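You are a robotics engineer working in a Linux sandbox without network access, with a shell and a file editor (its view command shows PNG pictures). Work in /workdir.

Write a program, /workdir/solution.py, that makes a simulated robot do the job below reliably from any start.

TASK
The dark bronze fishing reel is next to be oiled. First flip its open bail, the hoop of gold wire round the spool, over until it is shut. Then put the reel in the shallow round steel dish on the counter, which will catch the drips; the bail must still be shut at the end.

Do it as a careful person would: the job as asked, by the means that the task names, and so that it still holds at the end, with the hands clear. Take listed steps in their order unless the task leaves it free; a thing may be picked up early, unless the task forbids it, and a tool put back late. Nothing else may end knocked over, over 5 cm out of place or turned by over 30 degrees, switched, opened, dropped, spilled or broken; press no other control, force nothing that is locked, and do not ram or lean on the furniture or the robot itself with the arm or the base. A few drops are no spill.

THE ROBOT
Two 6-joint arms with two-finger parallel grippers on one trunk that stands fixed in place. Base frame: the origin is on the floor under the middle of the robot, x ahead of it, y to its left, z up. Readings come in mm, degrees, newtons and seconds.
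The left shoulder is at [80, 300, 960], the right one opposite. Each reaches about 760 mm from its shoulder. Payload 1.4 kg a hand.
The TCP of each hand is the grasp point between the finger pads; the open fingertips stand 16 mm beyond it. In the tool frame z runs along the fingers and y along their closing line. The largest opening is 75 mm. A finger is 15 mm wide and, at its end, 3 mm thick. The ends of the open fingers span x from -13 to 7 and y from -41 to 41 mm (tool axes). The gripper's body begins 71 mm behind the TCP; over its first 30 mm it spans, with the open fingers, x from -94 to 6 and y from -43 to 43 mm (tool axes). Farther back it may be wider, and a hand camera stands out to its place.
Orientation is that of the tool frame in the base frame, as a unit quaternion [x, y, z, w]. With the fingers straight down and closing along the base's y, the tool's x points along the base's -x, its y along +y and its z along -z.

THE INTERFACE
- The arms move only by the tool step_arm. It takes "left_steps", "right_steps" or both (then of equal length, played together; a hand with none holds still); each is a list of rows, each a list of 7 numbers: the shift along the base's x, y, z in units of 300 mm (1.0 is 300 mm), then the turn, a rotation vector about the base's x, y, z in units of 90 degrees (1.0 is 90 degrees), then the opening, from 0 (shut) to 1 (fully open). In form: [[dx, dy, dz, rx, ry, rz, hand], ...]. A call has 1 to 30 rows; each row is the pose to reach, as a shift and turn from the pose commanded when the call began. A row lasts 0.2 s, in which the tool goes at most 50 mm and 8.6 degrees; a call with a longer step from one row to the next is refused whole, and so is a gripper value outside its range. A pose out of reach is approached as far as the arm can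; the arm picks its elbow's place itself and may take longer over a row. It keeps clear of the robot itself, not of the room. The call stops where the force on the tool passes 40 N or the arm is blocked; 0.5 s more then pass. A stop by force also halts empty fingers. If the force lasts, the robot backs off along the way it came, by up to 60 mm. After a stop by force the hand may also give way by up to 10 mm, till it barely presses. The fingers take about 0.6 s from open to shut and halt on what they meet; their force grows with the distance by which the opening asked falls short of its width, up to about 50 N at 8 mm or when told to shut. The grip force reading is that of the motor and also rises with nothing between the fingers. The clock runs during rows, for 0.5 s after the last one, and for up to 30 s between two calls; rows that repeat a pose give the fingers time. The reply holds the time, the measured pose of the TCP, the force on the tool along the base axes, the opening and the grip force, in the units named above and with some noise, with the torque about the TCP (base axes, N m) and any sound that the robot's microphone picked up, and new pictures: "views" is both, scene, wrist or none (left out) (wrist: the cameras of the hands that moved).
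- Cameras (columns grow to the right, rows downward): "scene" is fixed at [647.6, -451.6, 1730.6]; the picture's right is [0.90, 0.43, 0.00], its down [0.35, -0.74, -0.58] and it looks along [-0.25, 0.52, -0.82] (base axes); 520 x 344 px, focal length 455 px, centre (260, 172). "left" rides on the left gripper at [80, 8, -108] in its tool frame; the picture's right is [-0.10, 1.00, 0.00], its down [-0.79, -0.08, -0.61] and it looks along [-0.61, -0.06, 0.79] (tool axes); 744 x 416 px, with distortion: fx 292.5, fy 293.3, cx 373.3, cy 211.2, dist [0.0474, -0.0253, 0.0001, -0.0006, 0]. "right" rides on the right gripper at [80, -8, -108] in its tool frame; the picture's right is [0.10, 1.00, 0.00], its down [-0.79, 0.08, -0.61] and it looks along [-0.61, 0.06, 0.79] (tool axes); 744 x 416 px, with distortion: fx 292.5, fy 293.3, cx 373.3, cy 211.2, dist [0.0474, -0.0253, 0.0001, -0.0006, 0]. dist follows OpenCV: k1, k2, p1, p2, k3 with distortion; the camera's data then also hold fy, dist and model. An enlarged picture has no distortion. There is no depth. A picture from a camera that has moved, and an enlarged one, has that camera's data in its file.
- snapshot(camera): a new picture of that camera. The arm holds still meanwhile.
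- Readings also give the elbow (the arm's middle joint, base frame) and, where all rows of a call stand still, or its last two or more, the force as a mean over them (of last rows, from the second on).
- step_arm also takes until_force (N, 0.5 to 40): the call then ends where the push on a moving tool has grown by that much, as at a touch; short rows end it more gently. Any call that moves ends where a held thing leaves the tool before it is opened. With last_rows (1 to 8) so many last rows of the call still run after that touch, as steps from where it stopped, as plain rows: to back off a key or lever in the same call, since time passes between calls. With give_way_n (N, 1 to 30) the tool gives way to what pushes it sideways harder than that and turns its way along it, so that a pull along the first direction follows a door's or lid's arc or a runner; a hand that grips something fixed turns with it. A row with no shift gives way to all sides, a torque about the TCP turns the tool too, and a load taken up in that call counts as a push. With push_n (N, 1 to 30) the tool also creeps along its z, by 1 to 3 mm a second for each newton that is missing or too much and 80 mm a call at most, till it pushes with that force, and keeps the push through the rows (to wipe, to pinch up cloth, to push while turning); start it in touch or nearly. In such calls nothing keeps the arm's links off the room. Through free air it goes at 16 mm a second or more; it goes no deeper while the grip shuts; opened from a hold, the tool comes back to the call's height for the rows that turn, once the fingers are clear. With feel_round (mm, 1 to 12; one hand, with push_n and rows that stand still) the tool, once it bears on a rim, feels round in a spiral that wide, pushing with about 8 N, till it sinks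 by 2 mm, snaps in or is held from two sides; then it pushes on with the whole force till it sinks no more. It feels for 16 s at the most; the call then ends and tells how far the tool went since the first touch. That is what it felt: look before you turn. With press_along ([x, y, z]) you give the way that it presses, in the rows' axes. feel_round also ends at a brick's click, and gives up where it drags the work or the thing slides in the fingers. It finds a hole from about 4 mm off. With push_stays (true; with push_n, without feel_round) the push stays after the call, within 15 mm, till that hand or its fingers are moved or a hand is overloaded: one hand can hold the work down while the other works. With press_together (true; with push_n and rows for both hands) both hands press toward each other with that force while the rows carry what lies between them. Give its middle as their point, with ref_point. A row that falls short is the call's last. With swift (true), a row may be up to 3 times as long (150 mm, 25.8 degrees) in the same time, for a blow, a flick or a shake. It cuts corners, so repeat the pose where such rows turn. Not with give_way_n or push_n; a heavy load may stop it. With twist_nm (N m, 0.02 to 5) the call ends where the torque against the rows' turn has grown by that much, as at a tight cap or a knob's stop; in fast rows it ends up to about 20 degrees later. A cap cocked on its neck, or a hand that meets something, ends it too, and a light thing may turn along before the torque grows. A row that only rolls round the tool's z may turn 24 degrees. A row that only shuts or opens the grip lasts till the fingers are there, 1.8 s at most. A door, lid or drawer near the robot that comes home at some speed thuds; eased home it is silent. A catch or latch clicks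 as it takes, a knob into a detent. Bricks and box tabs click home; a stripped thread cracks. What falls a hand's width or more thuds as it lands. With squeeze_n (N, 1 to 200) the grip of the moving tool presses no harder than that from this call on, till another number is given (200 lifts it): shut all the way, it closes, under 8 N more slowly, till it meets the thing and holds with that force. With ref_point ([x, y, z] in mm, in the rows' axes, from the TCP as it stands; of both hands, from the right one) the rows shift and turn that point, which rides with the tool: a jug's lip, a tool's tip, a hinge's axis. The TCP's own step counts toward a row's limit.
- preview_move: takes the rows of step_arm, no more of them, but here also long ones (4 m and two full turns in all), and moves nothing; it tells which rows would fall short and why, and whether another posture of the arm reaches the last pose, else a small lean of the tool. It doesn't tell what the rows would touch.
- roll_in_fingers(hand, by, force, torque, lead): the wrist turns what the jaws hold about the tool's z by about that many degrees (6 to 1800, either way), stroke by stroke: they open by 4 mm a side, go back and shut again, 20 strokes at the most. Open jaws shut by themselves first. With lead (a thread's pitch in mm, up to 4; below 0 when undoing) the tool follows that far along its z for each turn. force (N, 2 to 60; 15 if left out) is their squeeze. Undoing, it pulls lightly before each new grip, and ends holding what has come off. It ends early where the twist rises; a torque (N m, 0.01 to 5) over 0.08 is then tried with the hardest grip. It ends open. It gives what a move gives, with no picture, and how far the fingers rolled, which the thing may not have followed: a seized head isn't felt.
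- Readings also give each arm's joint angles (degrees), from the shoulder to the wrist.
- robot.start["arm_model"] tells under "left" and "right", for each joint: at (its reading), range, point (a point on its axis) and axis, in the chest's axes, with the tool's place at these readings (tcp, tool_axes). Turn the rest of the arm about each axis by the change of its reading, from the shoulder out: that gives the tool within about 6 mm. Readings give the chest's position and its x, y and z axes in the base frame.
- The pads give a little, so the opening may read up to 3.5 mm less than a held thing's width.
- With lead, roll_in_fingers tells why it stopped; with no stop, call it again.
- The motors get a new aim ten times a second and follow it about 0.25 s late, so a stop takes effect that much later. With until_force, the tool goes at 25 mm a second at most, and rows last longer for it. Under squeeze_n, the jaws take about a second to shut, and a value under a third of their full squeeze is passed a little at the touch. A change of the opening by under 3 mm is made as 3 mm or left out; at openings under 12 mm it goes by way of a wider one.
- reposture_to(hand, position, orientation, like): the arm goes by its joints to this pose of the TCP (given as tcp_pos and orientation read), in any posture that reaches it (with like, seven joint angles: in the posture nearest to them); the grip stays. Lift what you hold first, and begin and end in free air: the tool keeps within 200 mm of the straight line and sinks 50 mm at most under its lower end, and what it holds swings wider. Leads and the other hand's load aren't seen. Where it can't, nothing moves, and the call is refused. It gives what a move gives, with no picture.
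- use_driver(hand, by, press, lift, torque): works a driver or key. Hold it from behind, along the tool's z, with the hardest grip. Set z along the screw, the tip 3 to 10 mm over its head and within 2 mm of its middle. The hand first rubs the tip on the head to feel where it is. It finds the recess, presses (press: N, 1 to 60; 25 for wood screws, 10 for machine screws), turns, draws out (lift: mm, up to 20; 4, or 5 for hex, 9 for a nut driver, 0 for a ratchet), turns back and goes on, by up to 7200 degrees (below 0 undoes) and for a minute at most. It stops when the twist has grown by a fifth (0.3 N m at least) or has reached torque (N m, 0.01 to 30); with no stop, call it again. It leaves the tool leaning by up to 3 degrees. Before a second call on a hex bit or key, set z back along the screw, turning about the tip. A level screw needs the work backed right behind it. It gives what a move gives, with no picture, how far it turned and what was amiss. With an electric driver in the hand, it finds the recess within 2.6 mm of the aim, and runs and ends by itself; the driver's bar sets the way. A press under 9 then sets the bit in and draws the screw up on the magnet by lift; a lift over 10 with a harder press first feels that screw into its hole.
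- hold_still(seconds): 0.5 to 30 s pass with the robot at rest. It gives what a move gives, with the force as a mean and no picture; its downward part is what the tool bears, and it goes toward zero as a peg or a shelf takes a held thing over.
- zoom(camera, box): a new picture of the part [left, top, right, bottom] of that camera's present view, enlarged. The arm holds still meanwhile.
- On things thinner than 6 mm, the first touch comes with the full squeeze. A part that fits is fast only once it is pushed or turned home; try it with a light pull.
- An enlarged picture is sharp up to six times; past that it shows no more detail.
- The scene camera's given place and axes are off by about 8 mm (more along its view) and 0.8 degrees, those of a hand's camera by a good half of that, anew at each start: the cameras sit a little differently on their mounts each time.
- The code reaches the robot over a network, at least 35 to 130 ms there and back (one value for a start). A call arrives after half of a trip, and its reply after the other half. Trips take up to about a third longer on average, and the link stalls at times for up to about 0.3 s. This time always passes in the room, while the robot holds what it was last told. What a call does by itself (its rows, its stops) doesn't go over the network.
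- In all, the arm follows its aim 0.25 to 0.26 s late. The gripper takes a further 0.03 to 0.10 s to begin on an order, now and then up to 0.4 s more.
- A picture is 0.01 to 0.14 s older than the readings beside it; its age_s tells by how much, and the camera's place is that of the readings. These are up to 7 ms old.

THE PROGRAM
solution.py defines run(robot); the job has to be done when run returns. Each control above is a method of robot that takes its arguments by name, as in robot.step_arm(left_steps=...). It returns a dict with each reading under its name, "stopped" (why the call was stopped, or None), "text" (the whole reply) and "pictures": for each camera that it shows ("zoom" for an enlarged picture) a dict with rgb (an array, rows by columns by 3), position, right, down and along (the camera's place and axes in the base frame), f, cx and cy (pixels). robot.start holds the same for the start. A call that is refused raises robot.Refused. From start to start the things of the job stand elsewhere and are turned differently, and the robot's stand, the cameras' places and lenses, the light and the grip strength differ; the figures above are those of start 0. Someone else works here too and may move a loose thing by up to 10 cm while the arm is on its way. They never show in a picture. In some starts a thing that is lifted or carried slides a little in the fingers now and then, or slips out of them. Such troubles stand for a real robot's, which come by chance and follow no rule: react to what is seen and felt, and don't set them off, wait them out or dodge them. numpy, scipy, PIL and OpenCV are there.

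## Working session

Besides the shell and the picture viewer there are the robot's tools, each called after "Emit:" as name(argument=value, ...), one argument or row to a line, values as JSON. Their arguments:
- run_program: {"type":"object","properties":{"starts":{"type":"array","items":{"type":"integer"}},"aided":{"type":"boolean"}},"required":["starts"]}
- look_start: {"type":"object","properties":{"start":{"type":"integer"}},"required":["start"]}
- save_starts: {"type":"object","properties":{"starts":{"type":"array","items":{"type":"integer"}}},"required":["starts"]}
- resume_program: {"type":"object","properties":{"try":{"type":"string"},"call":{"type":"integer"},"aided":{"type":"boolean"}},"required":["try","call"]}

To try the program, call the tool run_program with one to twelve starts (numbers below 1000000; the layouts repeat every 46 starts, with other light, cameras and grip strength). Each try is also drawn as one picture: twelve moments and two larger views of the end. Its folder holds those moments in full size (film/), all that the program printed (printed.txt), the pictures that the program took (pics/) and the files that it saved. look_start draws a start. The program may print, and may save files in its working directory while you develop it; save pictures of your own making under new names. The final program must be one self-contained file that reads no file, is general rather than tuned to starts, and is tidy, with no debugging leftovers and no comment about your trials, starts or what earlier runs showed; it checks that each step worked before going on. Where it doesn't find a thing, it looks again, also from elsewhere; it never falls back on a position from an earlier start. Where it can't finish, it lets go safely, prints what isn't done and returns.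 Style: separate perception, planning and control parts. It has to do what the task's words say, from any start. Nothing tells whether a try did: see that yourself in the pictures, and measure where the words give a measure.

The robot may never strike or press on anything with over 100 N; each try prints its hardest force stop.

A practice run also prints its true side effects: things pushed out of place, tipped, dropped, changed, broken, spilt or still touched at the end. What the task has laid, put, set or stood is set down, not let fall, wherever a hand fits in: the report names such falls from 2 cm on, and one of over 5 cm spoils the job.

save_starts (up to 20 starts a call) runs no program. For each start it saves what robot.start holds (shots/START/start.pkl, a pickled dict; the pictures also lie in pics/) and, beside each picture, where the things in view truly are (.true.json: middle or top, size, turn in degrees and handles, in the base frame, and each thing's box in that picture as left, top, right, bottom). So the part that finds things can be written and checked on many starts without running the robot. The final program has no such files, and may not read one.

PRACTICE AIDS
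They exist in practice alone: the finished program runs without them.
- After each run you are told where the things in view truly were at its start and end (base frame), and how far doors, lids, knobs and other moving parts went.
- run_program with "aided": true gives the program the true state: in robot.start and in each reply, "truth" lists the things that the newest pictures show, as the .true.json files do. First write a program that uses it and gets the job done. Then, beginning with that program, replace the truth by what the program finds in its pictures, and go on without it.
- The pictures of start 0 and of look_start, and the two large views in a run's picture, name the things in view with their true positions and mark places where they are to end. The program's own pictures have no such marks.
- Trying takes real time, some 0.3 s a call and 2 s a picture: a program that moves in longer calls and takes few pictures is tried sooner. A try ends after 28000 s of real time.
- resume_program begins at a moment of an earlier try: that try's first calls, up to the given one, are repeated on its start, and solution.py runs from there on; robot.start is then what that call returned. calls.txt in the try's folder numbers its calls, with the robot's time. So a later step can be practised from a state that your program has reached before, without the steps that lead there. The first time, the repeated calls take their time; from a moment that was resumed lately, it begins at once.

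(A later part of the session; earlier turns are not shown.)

```bash
cd /workdir; cat src/s1_geometry.py src/s2_shapes.py
```

```text
"""Flip the bail of the bronze fishing reel shut, then set the reel in the steel dish.

Units are millimetres and degrees. Poses are 4x4 matrices, stacked along leading axes
where many are handled at once. The file has five parts: geometry, the shapes of the
things, perception, planning, and control with the job itself at the end.
"""
import contextlib
import copy
import functools
import itertools
from collections import namedtuple

import cv2
import numpy as np
from scipy import fft, ndimage
from scipy.spatial import cKDTree
from scipy.spatial.transform import Rotation

# ======================================================================================
# Geometry and kinematics
# ======================================================================================


def norm(v):
    return np.linalg.norm(v, axis=-1)


def unit(v):
    v = np.asarray(v, float)
    return v / (norm(v)[..., None] + 1e-12)


def shift(offset):
    offset = np.asarray(offset, float)
    T = np.tile(np.eye(4), offset.shape[:-1] + (1, 1))
    T[..., :3, 3] = offset
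    return T


def turn(axis, degrees):
    i = 'xyz'.index(axis)
    j, k = (i + 1) % 3, (i + 2) % 3
    angle = np.radians(degrees)
    T = np.tile(np.eye(4), np.shape(angle) + (1, 1))
    T[..., j, j] = T[..., k, k] = np.cos(angle)
    T[..., k, j], T[..., j, k] = np.sin(angle), -np.sin(angle)
    return T


def pose(rotation, position):
    T = shift(position)
    T[..., :3, :3] = rotation
    return T


def inverse(T):
    back = np.swapaxes(T[..., :3, :3], -1, -2)
    return pose(back, -(back @ T[..., :3, 3:])[..., 0])


def apply(T, points):
    """The points (a list, or a single one) as seen from outside the frames T."""
    points = np.asarray(points, float)
    moved = np.atleast_2d(points) @ np.swapaxes(T[..., :3, :3], -1, -2) + T[..., None, :3, 3]
    return moved if points.ndim > 1 else moved[..., 0, :]


def aim(along, x_hint=(1, 0, 0)):
    """The turn whose z axis is `along` and whose x axis is nearest to the hint."""
    z = unit(along)
    y = unit(np.cross(z, x_hint))
    return pose(np.stack([np.cross(y, z), y, z], -1), np.zeros_like(z))


def to_pose(step):
    """A rotation vector and a shift, six numbers in all, as a pose."""
    return pose(Rotation.from_rotvec(step[:3], degrees=True).as_matrix(), step[3:])


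def to_step(T):
    return np.r_[Rotation.from_matrix(T[:3, :3]).as_rotvec(degrees=True), T[:3, 3]]


def difference(start, end):
    """The turn (about the frame's own origin) and shift from one pose to another, in outer axes."""
    return to_step(pose(end[:3, :3] @ start[:3, :3].T, end[:3, 3] - start[:3, 3]))


def displaced(T, step):
    return pose(to_pose(step)[:3, :3] @ T[:3, :3], T[:3, 3] + step[3:])


def between(start, end, stride, swing):
    """Poses up to `end` on the straight way, at most `stride` mm and `swing` degrees apart."""
    step = difference(start, end)
    count = max(1, int(np.ceil(max(norm(step[3:]) / stride, norm(step[:3]) / swing))))
    return np.array([displaced(start, step * k / count) for k in range(1, count + 1)])


def raised(T, height):
    return shift([0, 0, height]) @ T


def backed(T, distance):
    return T @ shift([0, 0, -distance])


def heading(v):
    return np.degrees(np.arctan2(v[..., 1], v[..., 0]))


def angle_between(a, b):
    return np.degrees(np.arccos(np.clip((unit(a) * unit(b)).sum(-1), -1, 1)))


SIDE = {'left': 1, 'right': -1}
HANDS = tuple(SIDE)
ARM_ROOT = {hand: np.array([60., 300 * side, 960]) for hand, side in SIDE.items()}
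SHOULDER_OFFSET, UPPER_ARM, WRIST_LINK = 20., 264., 74.
FOREARM = np.array([-60., 0, 245])
WRIST_TO_TCP = np.array([44., 0, 166.3])
JOINT_MIN = np.array([-148., -88, 2, -88, -88, -118])
JOINT_MAX = np.array([148., 118, 175, 88, 88, 118])
DROOP = np.array([2.9, 2.9, 2.9, 22.5, 22.5, 22.5]) / 1000  # degrees for each mm of the reel's lever
FULL_OPENING = 75.
CAMERA_MOUNT = {
    hand: shift([80, 7.85 * side, -107.8])
    @ aim([-.6092, -.0595 * side, .7908], [-.0977 * side, .9952, 0])
    for hand, side in SIDE.items()}


def link_frames(hand, joints):
    """Frames at the shoulder, the elbow, the forearm's end, the wrist and the TCP."""
    q = np.moveaxis(np.asarray(joints, float), -1, 0)
    shoulder = shift(ARM_ROOT[hand]) @ turn('z', q[0]) @ shift([SHOULDER_OFFSET, 0, 0])
    elbow = shoulder @ turn('y', q[1]) @ shift([0, 0, UPPER_ARM])
    forearm = elbow @ turn('y', q[2]) @ shift(FOREARM)
    wrist = forearm @ turn('y', q[3]) @ shift([0, 0, WRIST_LINK])
    tcp = wrist @ turn('x', q[4]) @ turn('z', q[5]) @ shift(WRIST_TO_TCP)
    return shoulder, elbow, forearm, wrist, tcp


def tool_pose(hand, joints):
    return link_frames(hand, joints)[-1]


def levers(hand, joints, point):
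    """How far a point of the tool rises for each radian that a joint turns."""
    heights = apply(tool_pose(hand, joints[..., None, :] + np.eye(7, 6, -1) * .1), point)[..., 2]
    return (heights[..., 1:] - heights[..., :1]) / np.radians(.1)


def sag(hand, joints, point):
    """By how many degrees the tool pitches down under the reel's weight, borne at that point."""
    frames = link_frames(hand, joints)[:3]
    levers = [((point - frame[..., :3, 3]) * frames[0][..., :3, 0]).sum(-1) for frame in frames]
    return np.tensordot(DROOP[1:4], levers, 1)


def joint_angles(hand, T):
    """Inverse kinematics. Beyond reach the elbow's angle comes out below its range."""
    wrist = T[..., :3, 3] - T[..., :3, :3] @ WRIST_TO_TCP - ARM_ROOT[hand]
    yaw = heading(wrist)
    M = turn('z', -yaw) @ T
    pitch = np.arctan2(M[..., 0, 2], M[..., 2, 2]) % (2 * np.pi)
    out = norm(wrist[..., :2]) - SHOULDER_OFFSET - WRIST_LINK * np.sin(pitch)
    up = wrist[..., 2] - WRIST_LINK * np.cos(pitch)
    forearm = norm(FOREARM)
    cosine = (out ** 2 + up ** 2 - UPPER_ARM ** 2 - forearm ** 2) / (2 * UPPER_ARM * forearm)
    bend = np.where(cosine < 1, np.arccos(np.clip(cosine, -1, 1)), -.3)
    lift = np.arctan2(out, up) - np.arctan2(forearm * np.sin(bend), UPPER_ARM + forearm * np.cos(bend))
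    elbow = bend + np.arctan2(-FOREARM[0], FOREARM[2])
    swing = np.arcsin(np.clip(-M[..., 1, 2], -1, 1))
    roll = np.arctan2(M[..., 1, 0], M[..., 1, 1])
    return np.degrees(np.stack([np.radians(yaw), lift, elbow, pitch - lift - elbow, swing, roll], -1))


# ======================================================================================
# Shapes of the things
# ======================================================================================

COUNTER = 900.

# Look of each material: log brightness, red over green, green over blue, against the counter.
BACKGROUND, BLACK, BRONZE, STEEL, RED, GOLD, CHROME, DIAL, PAN, PAN_WALL, PAN_RIM = range(11)
TONES = np.array([[0, 0, 0], [-1.3, .08, .08], [-.9, .18, .32], [-.5, .1, .1], [-.9, .8, .25],
                  [-.4, .7, 1.6], [-.15, .05, .1], [-.8, .15, .22], [0, .05, .1], [-.35, .07, .14],
                  [.35, .05, .1]], np.float32)

# A part is a tube through sections (x, y, z, half width, half height, material that follows)
# that lie square to `axis` ('t': to the tube itself); `power` 2 is elliptic, more is boxier.
Part = namedtuple('Part', 'name axis power sides sections')

# The reel's frame: origin at the rotor, z along the spool, x along the stem, the crank at -y.
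# The bail's parts are given from its hinge, with the hoop standing along z.
REEL = [
    Part('body', 'z', 3, 16, [
        (.7, 0, -68.5, 4.9, 2, BLACK), (1.1, 0, -66.1, 10.4, 7.7, BLACK),
        (2.9, 0, -62.4, 14.2, 11.1, BLACK), (3.8, 0, -51.9, 20, 13.4, BLACK),
        (3.5, 0, -40.2, 23.6, 13.5, BLACK), (4, 0, -28.1, 22.5, 14, BLACK),
        (2.6, 0, -15.2, 18.2, 13.7, BLACK)]),
    Part('body', 'y', 2, 16, [
        (5.6, 13, -36.6, 11.5, 11.5, BLACK), (5.6, 18.8, -36.6, 9, 9, BLACK),
        (5.6, 19, -36.6, 7.6, 7.6, CHROME), (5.6, 24, -36.6, 6.5, 6.5, CHROME)]),
    Part('stem', 'x', 2.4, 16, [
        (25.5, 0, -32.8, 6.7, 12.3, BRONZE), (36, 0, -26.4, 5.5, 7.3, BRONZE),
        (50.2, 0, -22.4, 4.4, 5.4, BRONZE), (67.2, 0, -19.4, 4.3, 5.4, BRONZE),
        (84, 0, -17.8, 5.9, 8.5, BRONZE), (93.5, 0, -18, 7, 13.6, BRONZE)]),
    Part('foot', 'z', 3, 16, [
        (95.8, 0, -53.2, .6, 4.4, BRONZE), (95.3, 0, -44.7, 1.2, 7.3, BRONZE),
        (95, 0, -17.5, 2.4, 8.2, BRONZE), (95.4, 0, 10, 1.2, 7.1, BRONZE),
        (95.7, 0, 17.3, .6, 4, BRONZE)]),
    Part('switch', 'x', 2, 8, [(-28.4, 3.2, -22.6, 2.8, 2.8, BLACK), (-18.8, 0, -22.1, 3, 3, BLACK)]),
    Part('crank', 'y', 2, 16, [
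        (5.6, -37.3, -36.6, 4.8, 4.8, CHROME), (5.6, -20.2, -36.6, 7.5, 7.5, BLACK),
        (5.6, -18.6, -36.6, 9.5, 9.5, BLACK), (5.6, -13, -36.6, 11, 11, BLACK)]),
    Part('crank', 'z', 2.4, 16, [
        (6, -36.2, -39.1, 3.6, 3, BRONZE), (4.5, -41.3, -29, 3.8, 3.8, BRONZE),
        (1, -51, -10.3, 4.3, 3.5, BRONZE), (-2.5, -60.4, 11.8, 4.3, 3.4, BRONZE),
        (-3.9, -60, 20.7, 3.5, 1.5, BRONZE)]),
    Part('crank', 'y', 2, 16, [
        (-3.4, -103.8, 17.3, 4, 4, BLACK), (-3.4, -100.7, 17.3, 8.9, 8.9, BLACK),
        (-3.4, -92.5, 17.3, 9.7, 9.7, BLACK), (-3.4, -80, 17.3, 8.3, 8.3, BLACK),
        (-3.4, -72.3, 17.3, 6.6, 6.6, CHROME), (-3.4, -70, 17.3, 4.3, 4.3, CHROME),
        (-3.4, -61, 17.3, 4.6, 4.6, CHROME)]),
    Part('rotor', 'z', 2, 16, [
        (0, 0, -15, 20, 20, BRONZE), (0, 0, -11, 20, 20, BRONZE), (0, 0, -7.9, 25.9, 25.9, BRONZE),
        (0, 0, -3.2, 26.9, 26.9, BRONZE), (0, 0, 4.6, 19.7, 19.7, BRONZE)]),
    *[Part('rotor', 'z', 3, 16, [
        (24.6 * s, 0, -7, 7, 9.2, BRONZE), (30.6 * s, 0, -3, 5.2, 10.7, BRONZE),
        (35.9 * s, 0, 4.6, 3.1, 8.6, BRONZE), (35.7 * s, 0, 26.7, 2.7, 8.6, BRONZE),
        (35.7 * s, 0, 36.4, 2.2, 3.6, BRONZE)]) for s in (1, -1)],
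    Part('spool', 'z', 2, 32, [
        (0, 0, z, r, r, material) for z, r, material in [
            (5, 28, STEEL), (6.6, 28, RED), (22.1, 28, STEEL), (28.8, 28, STEEL), (33.8, 19, STEEL),
            (45, 19, STEEL), (46.9, 28.3, RED), (48.6, 28.4, STEEL), (50.8, 28.8, STEEL),
            (53.7, 22.2, STEEL), (53.9, 20.2, DIAL), (57.2, 15, DIAL), (59, 5, DIAL)]]),
    Part('spool', 'y', 2, 8, [
        (0, -17, 58.5, 1.5, 1.7, CHROME), (0, -10.7, 61.4, 2.8, 3.4, CHROME),
        (0, 0, 62.6, 3.2, 3.9, CHROME), (0, 10.7, 61.4, 2.8, 3.4, CHROME),
        (0, 17, 58.5, 1.5, 1.7, CHROME)]),
    Part('bail', 'x', 2, 12, [(40.8, 0, 0, 5, 5, CHROME), (43.8, 0, 0, 5, 5, CHROME)]),
    Part('bail', 'x', 2, 12, [(-43.9, 0, 0, 7, 7, CHROME), (-40.7, 0, 0, 7, 7, CHROME)]),
    Part('bail', 'z', 2, 12, [(-43, 0, 0, 1.5, 5, CHROME), (-50, 0, 23.6, 1.7, 4.5, CHROME)]),
    Part('bail', 'x', 2, 12, [
        (-55.1, 0, 24.4, 3.1, 3.1, CHROME), (-51.8, 0, 24.4, 5.5, 5.5, CHROME),
        (-46.1, 0, 24.4, 5.8, 5.8, CHROME), (-39, 0, 24.4, 5.4, 5.4, CHROME)]),
    Part('wire', 't', 2, 8, [(43.7, 0, 3, 2.2, 2.2, CHROME)] + [
        (x, 0, z, 1.1, 1.1, GOLD) for x, z in [
            (44, 11.9), (41.6, 25.4), (35.2, 38.2), (24.7, 48.7), (11.1, 55.1), (-3.2, 57),
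            (-18.5, 54.3), (-33.1, 45), (-43.5, 30)]]),
]
REEL_CENTRE = np.array([12., -12, 0])
REEL_RADIUS = 112.
REEL_MASS_CENTRE = np.array([4., -6, -7])
BAIL_SHUT, BAIL_OPEN, BAIL_PRESSED = 0, 118, 102  # the last: open, with the reel lying on it
CRANK_HUB, GEAR_RATIO = np.array([5.6, 0, -36.6]), 5.2
# How the reel lies on a flat top: on the rear of its body, the end of its foot and its crank.
RESTING = shift([0, 0, COUNTER + 57]) @ turn('y', 39.55) @ turn('z', 77.24)
# How it lies in the dish, from the dish's middle: body on the floor, crank and stem over the rim.
SEATED = shift([7, -14, 4]) @ displaced(RESTING, np.array([-2.5, 2.5, 0, 0, 0, -COUNTER]))
# How it may lie after a fall: on its belly or the side away from the crank, the spool nearly level.
TOPPLED = [shift([0, 0, COUNTER + 35]) @ turn('y', tilt) @ turn('z', -roll) @ shift(-REEL_MASS_CENTRE)
           for tilt in (85, 68) for roll in range(80, 201, 20)]

DISH_RADIUS, DISH_HEIGHT, DISH_FLOOR = 61., 23., 5.5
DISH = [Part('dish', 'z', 2, 48, [
    (0, 0, z, r, r, material) for z, r, material in [
        (0, 47, PAN_WALL), (19, 55.5, PAN_WALL), (19.8, 60, PAN_WALL), (21.4, DISH_RADIUS, PAN_RIM),
        (DISH_HEIGHT, 59.8, PAN_RIM), (22, 56.5, PAN_RIM), (20.5, 54.7, PAN_WALL), (DISH_FLOOR, 47.8, PAN),
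        (DISH_FLOOR, 1, PAN)]])]

# A finger's sections: z, back and front x, and its inner and outer face from half the opening.
FINGER = np.array([
    [16.8, -7.8, 3.9, .9, 3.2], [13, -11.3, 4.6, .9, 3.6], [0, -21.4, 4.5, .8, 6],
    [-12, -32.1, 5, 1.5, 7.8], [-25, -42.3, 5.4, 1.9, 12.8], [-40, -55, 4.8, 2.8, 20],
    [-55, -74, 8.5, 3.5, 21.7], [-63, -94, 8.6, 4, 21.7]])


def bail_frame(angle):
    return shift([0, 0, 29.7]) @ turn('x', np.subtract(angle, 76.2))


def rings_of(part):
    """The corners of each of a part's sections."""
    sections = np.array(part.sections)
    angle = np.arange(part.sides) * 2 * np.pi / part.sides
    outline = np.stack([np.cos(angle), np.sin(angle)])
    outline *= (abs(outline) ** part.power).sum(0) ** (-1 / part.power) * (1 + 2.5 / part.sides ** 2)
    x, y, z = np.eye(3)
    if part.axis == 't':
        u, v = np.cross(y, unit(np.gradient(sections[:, :3], axis=0))), y
    else:
        u, v = {'x': (y, z), 'y': (-x, z), 'z': (x, y)}[part.axis]
    axes = np.stack([u * sections[:, 3:4], v * sections[:, 4:5]], 1)
    return sections[:, None, :3] + outline.T @ axes


class Mesh:
    """Closed tubes of quads, with points along all edges from which an outline is picked."""

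    def __init__(self, tubes, centre, radius):
        self.centre, self.radius = np.array(centre, float), radius
        self.tubes = [(name, rings.reshape(-1, 3)) for name, rings, _ in tubes]
        corners, faces, edges, materials, names = [], [], [], [], []
        for name, rings, ring_materials in tubes:
            sides = rings.shape[1]
            lids = [np.tile(rings[end].mean(0), (1, sides, 1)) for end in (0, -1)]
            rings = np.concatenate([lids[0], rings, lids[1]])
            here = sum(map(len, corners)) + np.arange(len(rings) * sides).reshape(-1, sides)
            face = sum(map(len, faces)) + np.arange(here.size - sides).reshape(-1, sides)
            beside, face_beside = np.roll(here, -1, 1), np.roll(face, -1, 1)
            corners.append(rings.reshape(-1, 3))
            faces.append(np.stack([here[:-1], beside[:-1], beside[1:], here[1:]], 2).reshape(-1, 4))
            edges.append(np.stack([here[1:-1], beside[1:-1], face[:-1], face[1:]], 2).reshape(-1, 4))
            edges.append(np.stack([beside[1:-2], beside[2:-1], face[1:-1], face_beside[1:-1]], 2).reshape(-1, 4))
            materials.append(np.repeat(ring_materials[:1] + ring_materials, sides))
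            names.append(np.full(face.size, name))
        self.corners, self.faces, self.materials, edges, names = map(
            np.concatenate, (corners, faces, materials, edges, names))
        quads = self.corners[self.faces]
        self.normals = unit(np.cross(quads[:, 2] - quads[:, 0], quads[:, 3] - quads[:, 1]))
        self.middles = quads.mean(1)
        start, span = self.corners[edges[:, 0]], self.corners[edges[:, 1]] - self.corners[edges[:, 0]]
        counts = np.maximum(1, np.round(norm(span) / 2.5)).astype(int)
        share = np.concatenate([np.arange(count) + .5 for count in counts])
        self.pieces = np.repeat(span / counts[:, None], counts, 0)
        self.points = np.repeat(start, counts, 0) + self.pieces * share[:, None]
        self.flanks = np.repeat(edges[:, 2:], counts, 0)
        self.seams = self.materials[self.flanks[:, 0]] != self.materials[self.flanks[:, 1]]
        self.names = names[self.flanks[:, 0]]


def tube_of(part, frame=np.eye(4)):
    return part.name, apply(frame, rings_of(part)), [section[5] for section in part.sections]


@functools.lru_cache(64)
def reel_mesh(bail, rotor=0):
    hoop = turn('z', -rotor) @ bail_frame(bail)
    frames = {'rotor': turn('z', -rotor), 'bail': hoop, 'wire': hoop,
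              'crank': shift(CRANK_HUB) @ turn('y', -rotor / GEAR_RATIO) @ shift(-CRANK_HUB)}
    return Mesh([tube_of(part, frames.get(part.name, np.eye(4))) for part in REEL], REEL_CENTRE, REEL_RADIUS)


@functools.lru_cache(None)
def wire_points():
    """Points 2 mm apart along the gold wire, in the bail's frame."""
    line = np.array(next(part.sections for part in REEL if part.name == 'wire'))[1:, :3]
    run = np.r_[0, np.cumsum(norm(np.diff(line, axis=0)))]
    return np.transpose([np.interp(np.arange(0, run[-1], 2), run, column) for column in line.T])


@functools.lru_cache(None)
def dish_mesh():
    return Mesh([tube_of(part) for part in DISH], [0, 0, 12], 75.)


@functools.lru_cache(None)
def finger_mesh(opening):
    tubes = []
    for side in (1, -1):
        rings = [[(x, side * (opening / 2 + y), z)
                  for x, y in ((front, inner), (front, outer), (back, outer), (back, inner))][::-side]
                 for z, back, front, inner, outer in FINGER]
        tubes.append(('finger', np.array(rings), [BLACK] * len(FINGER)))
    return Mesh(tubes, [0, 0, -20], 90.)


def block(xs, ys, zs, radius):
    return [(x, y, z, radius) for x in xs for y in ys for z in zs]


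@functools.lru_cache(None)
def hand_balls(opening):
    """Balls (x, y, z, radius) in the tool frame that fill the fingers, gripper and camera."""
    balls = []
    for z in (14.5, 10, 5, 0, -6, -13, -21, -30, -41, -54):
        back, front, inner, outer = (np.interp(-z, -FINGER[:, 0], column) for column in FINGER.T[1:])
        radius = max(2., .55 * (outer - inner))
        count = int(np.ceil((front - back - 2 * radius) / max(5, 1.5 * radius))) + 1
        y = (opening + inner + outer) / 2
        balls += block(np.linspace(back + radius, front - radius, count), (y, -y), [z], radius)
    width = max(43, opening / 2 + 22) - 18
    balls += block(np.linspace(-76, -10, 4), np.linspace(-width, width, 4), [-83], 22)
    balls += block([-44], [0], (-115, -140, -166), 36)
    balls += block(np.linspace(0, 66, 5), [0], [-118], 15) + block([88], (-8, 8), [-116], 19)
    return np.array(balls)


def arm_balls(hand, joints, opening):
    """Centres and radii of balls that fill an arm from the elbow on, in the base frame."""
    _, elbow, forearm, wrist, tcp = link_frames(hand, joints)
    groups = [(tcp, hand_balls(opening)),
              (wrist, np.array(block((-35, -70), [0], [0], 38) + block([-35], [0], [-40], 42))),
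              (elbow, np.array([(*(FOREARM * share), 46) for share in np.linspace(0, 1, 6)]))]
    return (np.concatenate([apply(frame, balls[:, :3]) for frame, balls in groups], -2),
            np.concatenate([balls[:, 3] for _, balls in groups]))
```

```bash
cd /workdir; cat src/s3_vision.py src/s4_belief.py
```

```text
# ======================================================================================
# Perception: fitting shapes to pictures
# ======================================================================================

Fit = namedtuple('Fit', 'pose information quality seen')


class Picture:
    """A picture with its camera's data and the camera's pose as the robot reports it."""

    def __init__(self, camera, data):
        self.camera, self.data, self.rgb = camera, data, data['rgb'].astype(np.float32)
        self.reported = shift(data['position']) @ aim(data['along'], data['right'])
        if camera in HANDS:
            self.joints = joint_angles(camera, self.reported @ inverse(CAMERA_MOUNT[camera]))

    def project(self, points):
        """Pixels of points in the camera's frame, and which of them fall in the picture."""
        data, depth = self.data, np.maximum(points[..., 2], 1e-3)
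        x, y = np.clip(points[..., 0] / depth, -1.6, 1.6), np.clip(points[..., 1] / depth, -1.6, 1.6)
        if 'dist' in data:
            k1, k2, p1, p2, k3 = data['dist']
            r = x * x + y * y
            x, y = (x * k + 2 * p1 * x * y + p2 * (r + 2 * x * x),
                    y * k + p1 * (r + 2 * y * y) + 2 * p2 * x * y)
        u, v = x * data['f'] + data['cx'] - .5, y * data.get('fy', data['f']) + data['cy'] - .5
        height, width = self.rgb.shape[:2]
        inside = (u >= 1) & (v >= 1) & (u <= width - 2) & (v <= height - 2) & (points[..., 2] > 0)
        return np.stack([u, v], -1).astype(np.float32), inside

    def sample(self, points, blur=0.):
        """The colours at a grid of points in the camera's frame, and which of them are seen."""
        pixels, inside = self.project(points)
        rgb = cv2.GaussianBlur(self.rgb, (0, 0), blur) if blur > .5 else self.rgb
        return cv2.remap(rgb, pixels, None, cv2.INTER_LINEAR, borderMode=cv2.BORDER_REPLICATE), inside


def tones_of(rgb, valid):
    """Brightness and colour measured against the picture's pale background, as in TONES."""
    brightness = rgb.mean(2)
    level = np.percentile(brightness[valid], 70) + 1e-3
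    pale = valid & (brightness >= .8 * level - 1e-3) & (brightness < max(250, level + 1))
    white = np.median(rgb[pale], 0) + 1e-3
    rgb = rgb / (white / white.mean() * level)
    colour = np.log(rgb + .2)
    return np.dstack([np.log(rgb + .12).mean(2) - .11, -2.5 * np.diff(colour)]).astype(np.float32)


def gradients(image, blur):
    image = cv2.GaussianBlur(image, (0, 0), blur)
    return cv2.Sobel(image, -1, 1, 0, scale=1 / 8), cv2.Sobel(image, -1, 0, 1, scale=1 / 8)


def edge_channels(tones, faint):
    """Edges by direction, with and without their sign; those below `faint` count less."""
    gx, gy = gradients(tones, .8)
    gain = 1 / np.sqrt((gx * gx + gy * gy).sum(2, keepdims=True) + faint ** 2)
    gx, gy = gx * gain, gy * gain
    return np.dstack([gx, gy, .7 * (gx * gx - gy * gy).sum(2), 1.4 * (gx * gy).sum(2)])


class View:
    """Part of a picture, redrawn as from an ideal camera that looks straight at it.

    Poses go in and out in the frame of the real camera. `hidden` lists clouds of points
    in that frame whose convex hulls cover what is looked for.
    """

    def __init__(self, picture, centre, radius, mm_per_pixel, hidden=()):
        self.frame, self.scale = aim(centre), mm_per_pixel
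        self.size = 2 * round(radius / mm_per_pixel)
        self.focal, self.middle = norm(centre) / mm_per_pixel, (self.size - 1) / 2
        grid = (np.arange(self.size) - self.middle) / self.focal
        rays = np.stack([*np.meshgrid(grid, grid), np.ones((self.size, self.size))], -1)
        self.rgb, valid = picture.sample(apply(self.frame, rays), .4 * picture.data['f'] / self.focal)
        mask = valid.astype(np.uint8)
        for cloud in hidden:
            cloud = apply(inverse(self.frame), cloud)
            cloud = cloud[cloud[:, 2] > 8]
            if len(cloud) > 2:
                cv2.fillConvexPoly(mask, cv2.convexHull(np.round(self.pixels(cloud)).astype(np.int32)), 0)
        self.valid = mask > 0
        self.tones = tones_of(self.rgb, self.valid) if self.valid.any() else self.rgb * 0

    def pixels(self, points):
        return points[..., :2] / np.maximum(points[..., 2:], 5) * self.focal + self.middle

    def edges(self):
        gx, gy = gradients(self.tones, 1.)
        gain = ndimage.binary_erosion(self.valid, iterations=2) / np.sqrt((gx * gx + gy * gy).sum(2) + .07 ** 2)
        return gx, gy, gain.astype(np.float32)

    def render(self, mesh, X, zoom):
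        """The face seen at each pixel (-1 for none) with the mesh at X in this view's own frame."""
        middles = apply(X, mesh.middles)
        facing = ((mesh.normals @ X[:3, :3].T) * middles).sum(1) < 0
        order = np.flatnonzero(facing)
        order = order[np.argsort(-middles[order, 2])]
        corners = (self.pixels(apply(X, mesh.corners)) + .5) * zoom - .5
        quads = np.round(corners * 16).astype(np.int32)[mesh.faces]
        image = np.full((self.size * zoom,) * 2, -1, np.int32)
        for face in order.tolist():
            cv2.fillConvexPoly(image, quads[face], face, 8, 4)
        return image, facing

    def outline(self, mesh, X):
        """The visible edge points: their indices, normals, lengths and the tone step across them."""
        zoom = max(1, round(self.scale / .5))
        image, facing = self.render(mesh, X, zoom)
        first, second = facing[mesh.flanks].T
        index = np.flatnonzero((first != second) | (first & mesh.seams))
        points = apply(X, mesh.points[index])
        pixels = self.pixels(points)
        along = self.pixels(points + mesh.pieces[index] @ X[:3, :3].T) - pixels
        normals, lengths = unit(np.c_[along[:, 1], -along[:, 0]]), norm(along) * self.scale
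        keep = (pixels > 3).all(1) & (pixels < self.size - 4).all(1) & (lengths > .3) & (points[:, 2] > 20)
        depths = apply(X, mesh.corners)[:, 2][mesh.faces]
        planes = mesh.normals @ X[:3, :3].T
        levels = (planes * apply(X, mesh.middles)).sum(1)
        tones = []
        for side in (1.4, -1.4):
            at = np.clip(np.round((pixels + .5) * zoom - .5 + side * normals), 0, len(image) - 1).astype(int)
            face = image[at[:, 1], at[:, 0]]
            depth = levels[face] / np.minimum((planes[face] * points).sum(1), -1e-6) * points[:, 2]
            depth = np.clip(depth, depths.min(1)[face], depths.max(1)[face])
            keep &= (face < 0) | (depth > points[:, 2] - 2.5) | (face[:, None] == mesh.flanks[index]).any(1)
            tones.append(TONES[np.where(face < 0, BACKGROUND, mesh.materials[face])])
        return index[keep], normals[keep], lengths[keep], (tones[0] - tones[1])[keep]

    def matches(self, mesh, X, reach):
        """For each outline point: its weight, and how well edges match at offsets across it."""
        index, normals, lengths, steps = self.outline(mesh, X)
        offsets = np.arange(-reach, reach + .1, .5)
        if not len(index):
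            return index, normals, lengths, offsets, np.zeros((0, len(offsets)))
        pixels = self.pixels(apply(X, mesh.points[index]))
        probes = (pixels[:, None] + normals[:, None] * offsets[:, None]).astype(np.float32)
        gx, gy, gain = (cv2.remap(image, probes, None, cv2.INTER_LINEAR) for image in self.edges)
        across = gx * normals[:, :1, None] + gy * normals[:, 1:, None]
        strength, across = norm(across), across * gain[..., None]
        sure = np.clip(norm(steps) / .8, 0, 1)
        score = (sure[:, None] * (across * unit(steps)[:, None]).sum(2)
                 + (1 - sure[:, None]) * .7 * (across * across).sum(2))
        peak = np.zeros(score.shape, bool)
        peak[:, 1:-1] = (strength[:, 1:-1] >= strength[:, :-2]) & (strength[:, 1:-1] > strength[:, 2:])
        seen = gain[:, len(offsets) // 2] > 0
        return index, normals, lengths * seen * (.4 + .6 * sure), offsets, np.maximum(score, 0) * peak

    def search(self, mesh, guesses):
        """Slide the mesh over the view in each guessed pose; gives (score, pose), best first."""
        channels = edge_channels(self.tones, .06) * ndimage.binary_erosion(self.valid)[..., None]
        spectrum, found = fft.rfft2(channels, axes=(0, 1)), []
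        for guess in guesses:
            X = inverse(self.frame) @ guess
            faces, _ = self.render(mesh, X, 2)
            drawn = TONES[np.where(faces < 0, BACKGROUND, mesh.materials[faces])]
            template = edge_channels(cv2.resize(drawn, self.valid.shape, interpolation=cv2.INTER_AREA), .12)
            product = (spectrum * fft.rfft2(template, axes=(0, 1)).conj()).sum(2)
            scores = fft.fftshift(fft.irfft2(product, s=self.valid.shape)) / (norm(template.ravel()) + 1e-6)
            row, column = np.array(np.unravel_index(scores.argmax(), scores.shape)) - self.size // 2
            found.append((scores.max(), self.frame @ aim([column, row, self.focal]) @ X))
        return sorted(found, key=lambda entry: -entry[0])

    def refine(self, mesh, start, spreads, expected, firmness):
        """Pull the outline onto the edges, weighed against the expected pose.

        `spreads` are the shrinking distances (pixels) within which edges are believed.
        `firmness`, like the result's information, is an inverse covariance in the mesh's frame.
        """
        X, expected = inverse(self.frame) @ start, inverse(self.frame) @ expected
        for spread in spreads:
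            index, normals, weights, offsets, scores = self.matches(mesh, X, np.ceil(2.5 * spread) + 1)
            points = apply(X, mesh.points[index])
            pull = np.c_[normals, -(normals * points[:, :2]).sum(1) / points[:, 2]] * self.focal / points[:, 2:]
            pull = pull @ X[:3, :3]
            jacobian = np.c_[np.radians(np.cross(mesh.points[index], pull)), pull]
            wanted, step = to_step(inverse(X) @ expected), np.zeros(6)
            for _ in range(5):
                misses = offsets - (jacobian @ step)[:, None]
                odds = scores ** 3 * np.exp(-.5 * (misses / spread) ** 2)
                weight = weights * odds.sum(1) / (odds.sum(1) + .08) / spread ** 2 / 20
                miss = (odds * misses).sum(1) / (odds.sum(1) + 1e-9)
                information = jacobian.T @ (jacobian * weight[:, None])
                step += np.linalg.solve(information + firmness,
                                        jacobian.T @ (weight * miss) + firmness @ (wanted - step))
            X = X @ to_pose(step)
        return Fit(self.frame @ X, information, *self.quality(mesh, self.frame @ X))

    def quality(self, mesh, X, names=None, slack=.9):
        """The share of the outline (of the named parts) that lies on edges, and its seen length."""
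        reach = np.ceil(1.7 * slack / self.scale) + 1
        index, _, weights, offsets, scores = self.matches(mesh, inverse(self.frame) @ X, reach)
        if names:
            weights = weights * np.isin(mesh.names[index], names)
        hits = (scores * np.exp(-.5 * (offsets * self.scale / slack) ** 2)).max(1)
        return (hits * weights).sum() / (weights.sum() + 1e-9), weights.sum()

    def read_bail(self, mesh, X, rotor):
        """The angles of bail and rotor that best explain the gold wire, or None if too little shows."""
        gold = cv2.GaussianBlur(self.tones[..., 2] + .5 * self.tones[..., 1], (0, 0), .7 / self.scale)
        gold = cv2.morphologyEx(gold, cv2.MORPH_TOPHAT, np.ones((round(7 / self.scale),) * 2))
        gold = np.minimum(1, 2 * cv2.GaussianBlur(np.minimum(gold, .8), (0, 0), .8 / self.scale))
        X = inverse(self.frame) @ X
        faces, _ = self.render(mesh, X, 1)
        depths = np.where((faces < 0) | (mesh.materials[faces] == GOLD), np.inf, apply(X, mesh.middles)[faces, 2])
        bails, rotors = np.array([BAIL_SHUT, BAIL_OPEN, BAIL_PRESSED]), np.arange(-180, 180)
        points = apply(X @ turn('z', -rotors) @ bail_frame(bails)[:, None], wire_points())
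        pixels = self.pixels(points)
        u, v = np.moveaxis(np.clip(np.round(pixels), 0, self.size - 1).astype(int), -1, 0)
        lengths = (norm(np.gradient(pixels, axis=-2)) * self.scale
                   * (self.valid[v, u] & (points[..., 2] < depths[v, u] + 4)))
        evidence = ((gold[v, u] - .4) * lengths).sum(-1) - 4 * np.tanh(abs(rotors - rotor) / 15)
        evidence = np.array([evidence[0], np.maximum(evidence[1], evidence[2] - 8)])
        state, angle = np.unravel_index(evidence.argmax(), evidence.shape)
        if evidence[state, angle] < 15 or evidence[1 - state].max() > evidence[state, angle] - 8:
            return None
        return int(bails[state]), int(rotors[angle])


# ======================================================================================
# Perception: what is believed about the robot's errors and the things
# ======================================================================================

# Mean and spread of each error of the readings, before anything has been seen.
ERRORS = {'scene': (np.zeros(6), [.9, .9, .9, 9, 9, 15])}
for _hand in HANDS:
    ERRORS[_hand, 'joints'] = (np.array([0, 1, -1.3, 1.8, 0, 0]), [1, .7, .7, 2, 2, 3])
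    ERRORS[_hand, 'root'] = (np.zeros(3), [3, 2, 2])
    ERRORS[_hand, 'mount'] = (np.zeros(6), [.35, .35, .35, 3, 3, 5.5])
for _camera in ('scene', *HANDS):
    ERRORS[_camera, 'reel'] = (np.zeros(1), [.8])  # per cent by which a camera misjudges the distance
    ERRORS[_camera, 'dish'] = (np.zeros(1), [1.5])
PICTURE_NOISE = np.diag(np.square([.5, .5, .5, .6, .6, .6]))


class Belief:
    """A Kalman filter over the errors of joints and cameras and the poses of reel and dish.

    A thing's pose is its anchor displaced by six states. The anchor of a held reel is
    given in the frame of the tool that holds it.
    """

    def __init__(self):
        blocks = {**ERRORS, 'reel': (np.zeros(6), np.ones(6)), 'dish': (np.zeros(6), np.ones(6))}
        ends = np.cumsum([len(mean) for mean, _ in blocks.values()])
        self.slots = {name: slice(end - len(blocks[name][0]), end) for name, end in zip(blocks, ends)}
        self.state = np.concatenate([mean for mean, _ in blocks.values()])
        self.covariance = np.diag(np.concatenate([spread for _, spread in blocks.values()]) ** 2)
        self.anchors, self.holder, self.bail, self.rotor = {}, None, BAIL_OPEN, 0
        self.joints, self.openings = {}, {}

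    def saved(self):
        return copy.deepcopy(vars(self))

    def restore(self, saved):
        vars(self).update(saved)

    def part(self, name, state=None):
        return (self.state if state is None else state)[self.slots[name]]

    def tool(self, hand, joints=None, state=None):
        """Where the tool truly is when the joints read as given (or as they do now)."""
        joints = self.joints[hand] if joints is None else joints
        return (shift(self.part((hand, 'root'), state))
                @ tool_pose(hand, joints + self.part((hand, 'joints'), state)))

    def readings_at(self, hand, T):
        """What the joints read when the tool truly is at T."""
        return joint_angles(hand, shift(-self.part((hand, 'root'))) @ T) - self.part((hand, 'joints'))

    def camera(self, picture, state=None):
        name = picture.camera
        if name == 'scene':
            return picture.reported @ to_pose(self.part('scene', state))
        return (self.tool(name, picture.joints, state) @ CAMERA_MOUNT[name]
                @ to_pose(self.part((name, 'mount'), state)))

    def place(self, name, state=None):
        placed = displaced(self.anchors[name], self.part(name, state))
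        return self.tool(self.holder, None, state) @ placed if name == 'reel' and self.holder else placed

    def mesh(self, name):
        if name == 'reel':
            return reel_mesh(self.bail, self.rotor)
        return dish_mesh() if name == 'dish' else finger_mesh(round(self.openings[name]))

    def assume(self, name, T, spread, holder=None):
        """Start afresh with a thing at T, give or take a turn and a shift along the base's axes."""
        covariance = np.diag(np.square(spread, dtype=float))
        if holder:
            into_tool = inverse(self.tool(holder))
            axes = np.kron(np.eye(2), into_tool[:3, :3])
            T, covariance = into_tool @ T, axes @ covariance @ axes.T
        if name == 'reel':
            self.holder = holder
        slot = self.slots[name]
        self.anchors[name], self.state[slot] = T, 0
        self.covariance[slot], self.covariance[:, slot] = 0, 0
        self.covariance[slot, slot] = covariance

    def doubt(self, name, spread):
        """Allow for a turn and a shift of about this size; a held reel turns about the TCP."""
        slot, lever = self.slots[name], np.eye(6)
        if name == 'reel' and self.holder:
            lever[3:, :3] = np.radians(np.cross(np.eye(3), self.anchors[name][:3, 3])).T
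        self.covariance[slot, slot] += lever @ np.diag(np.square(spread, dtype=float)) @ lever.T

    def in_camera(self, picture, name, state=None):
        """The pose of a thing, or of a hand's fingers, in the frame of a picture's camera."""
        if name in HANDS:
            return inverse(self.camera(picture, state)) @ self.tool(name, picture.joints, state)
        X = inverse(self.camera(picture, state)) @ self.place(name, state)
        return shift(X[:3, 3] * self.part((picture.camera, name), state) / 100) @ X

    def linearise(self, picture, name, state):
        X = self.in_camera(picture, name, state)
        columns = [to_step(inverse(X) @ self.in_camera(picture, name, state + nudge)) / .01
                   for nudge in np.eye(len(state)) * .01]
        jacobian = np.transpose(columns)
        return X, jacobian, jacobian @ self.covariance @ jacobian.T + PICTURE_NOISE

    def expect(self, picture, name):
        """A thing's expected pose in the camera, and the covariance of that in its own frame."""
        X, _, covariance = self.linearise(picture, name, self.state)
        return X, covariance

    def learn(self, picture, name, fit):
        state = self.state
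        for _ in range(3):
            X, jacobian, before = self.linearise(picture, name, state)
            gain = self.covariance @ jacobian.T @ np.linalg.inv(before)
            state = self.state + gain @ (to_step(inverse(X) @ fit.pose) + jacobian @ (state - self.state))
        after = np.linalg.inv(np.linalg.inv(before) + fit.information)
        self.state, self.covariance = state, self.covariance - gain @ (before - after) @ gain.T
```

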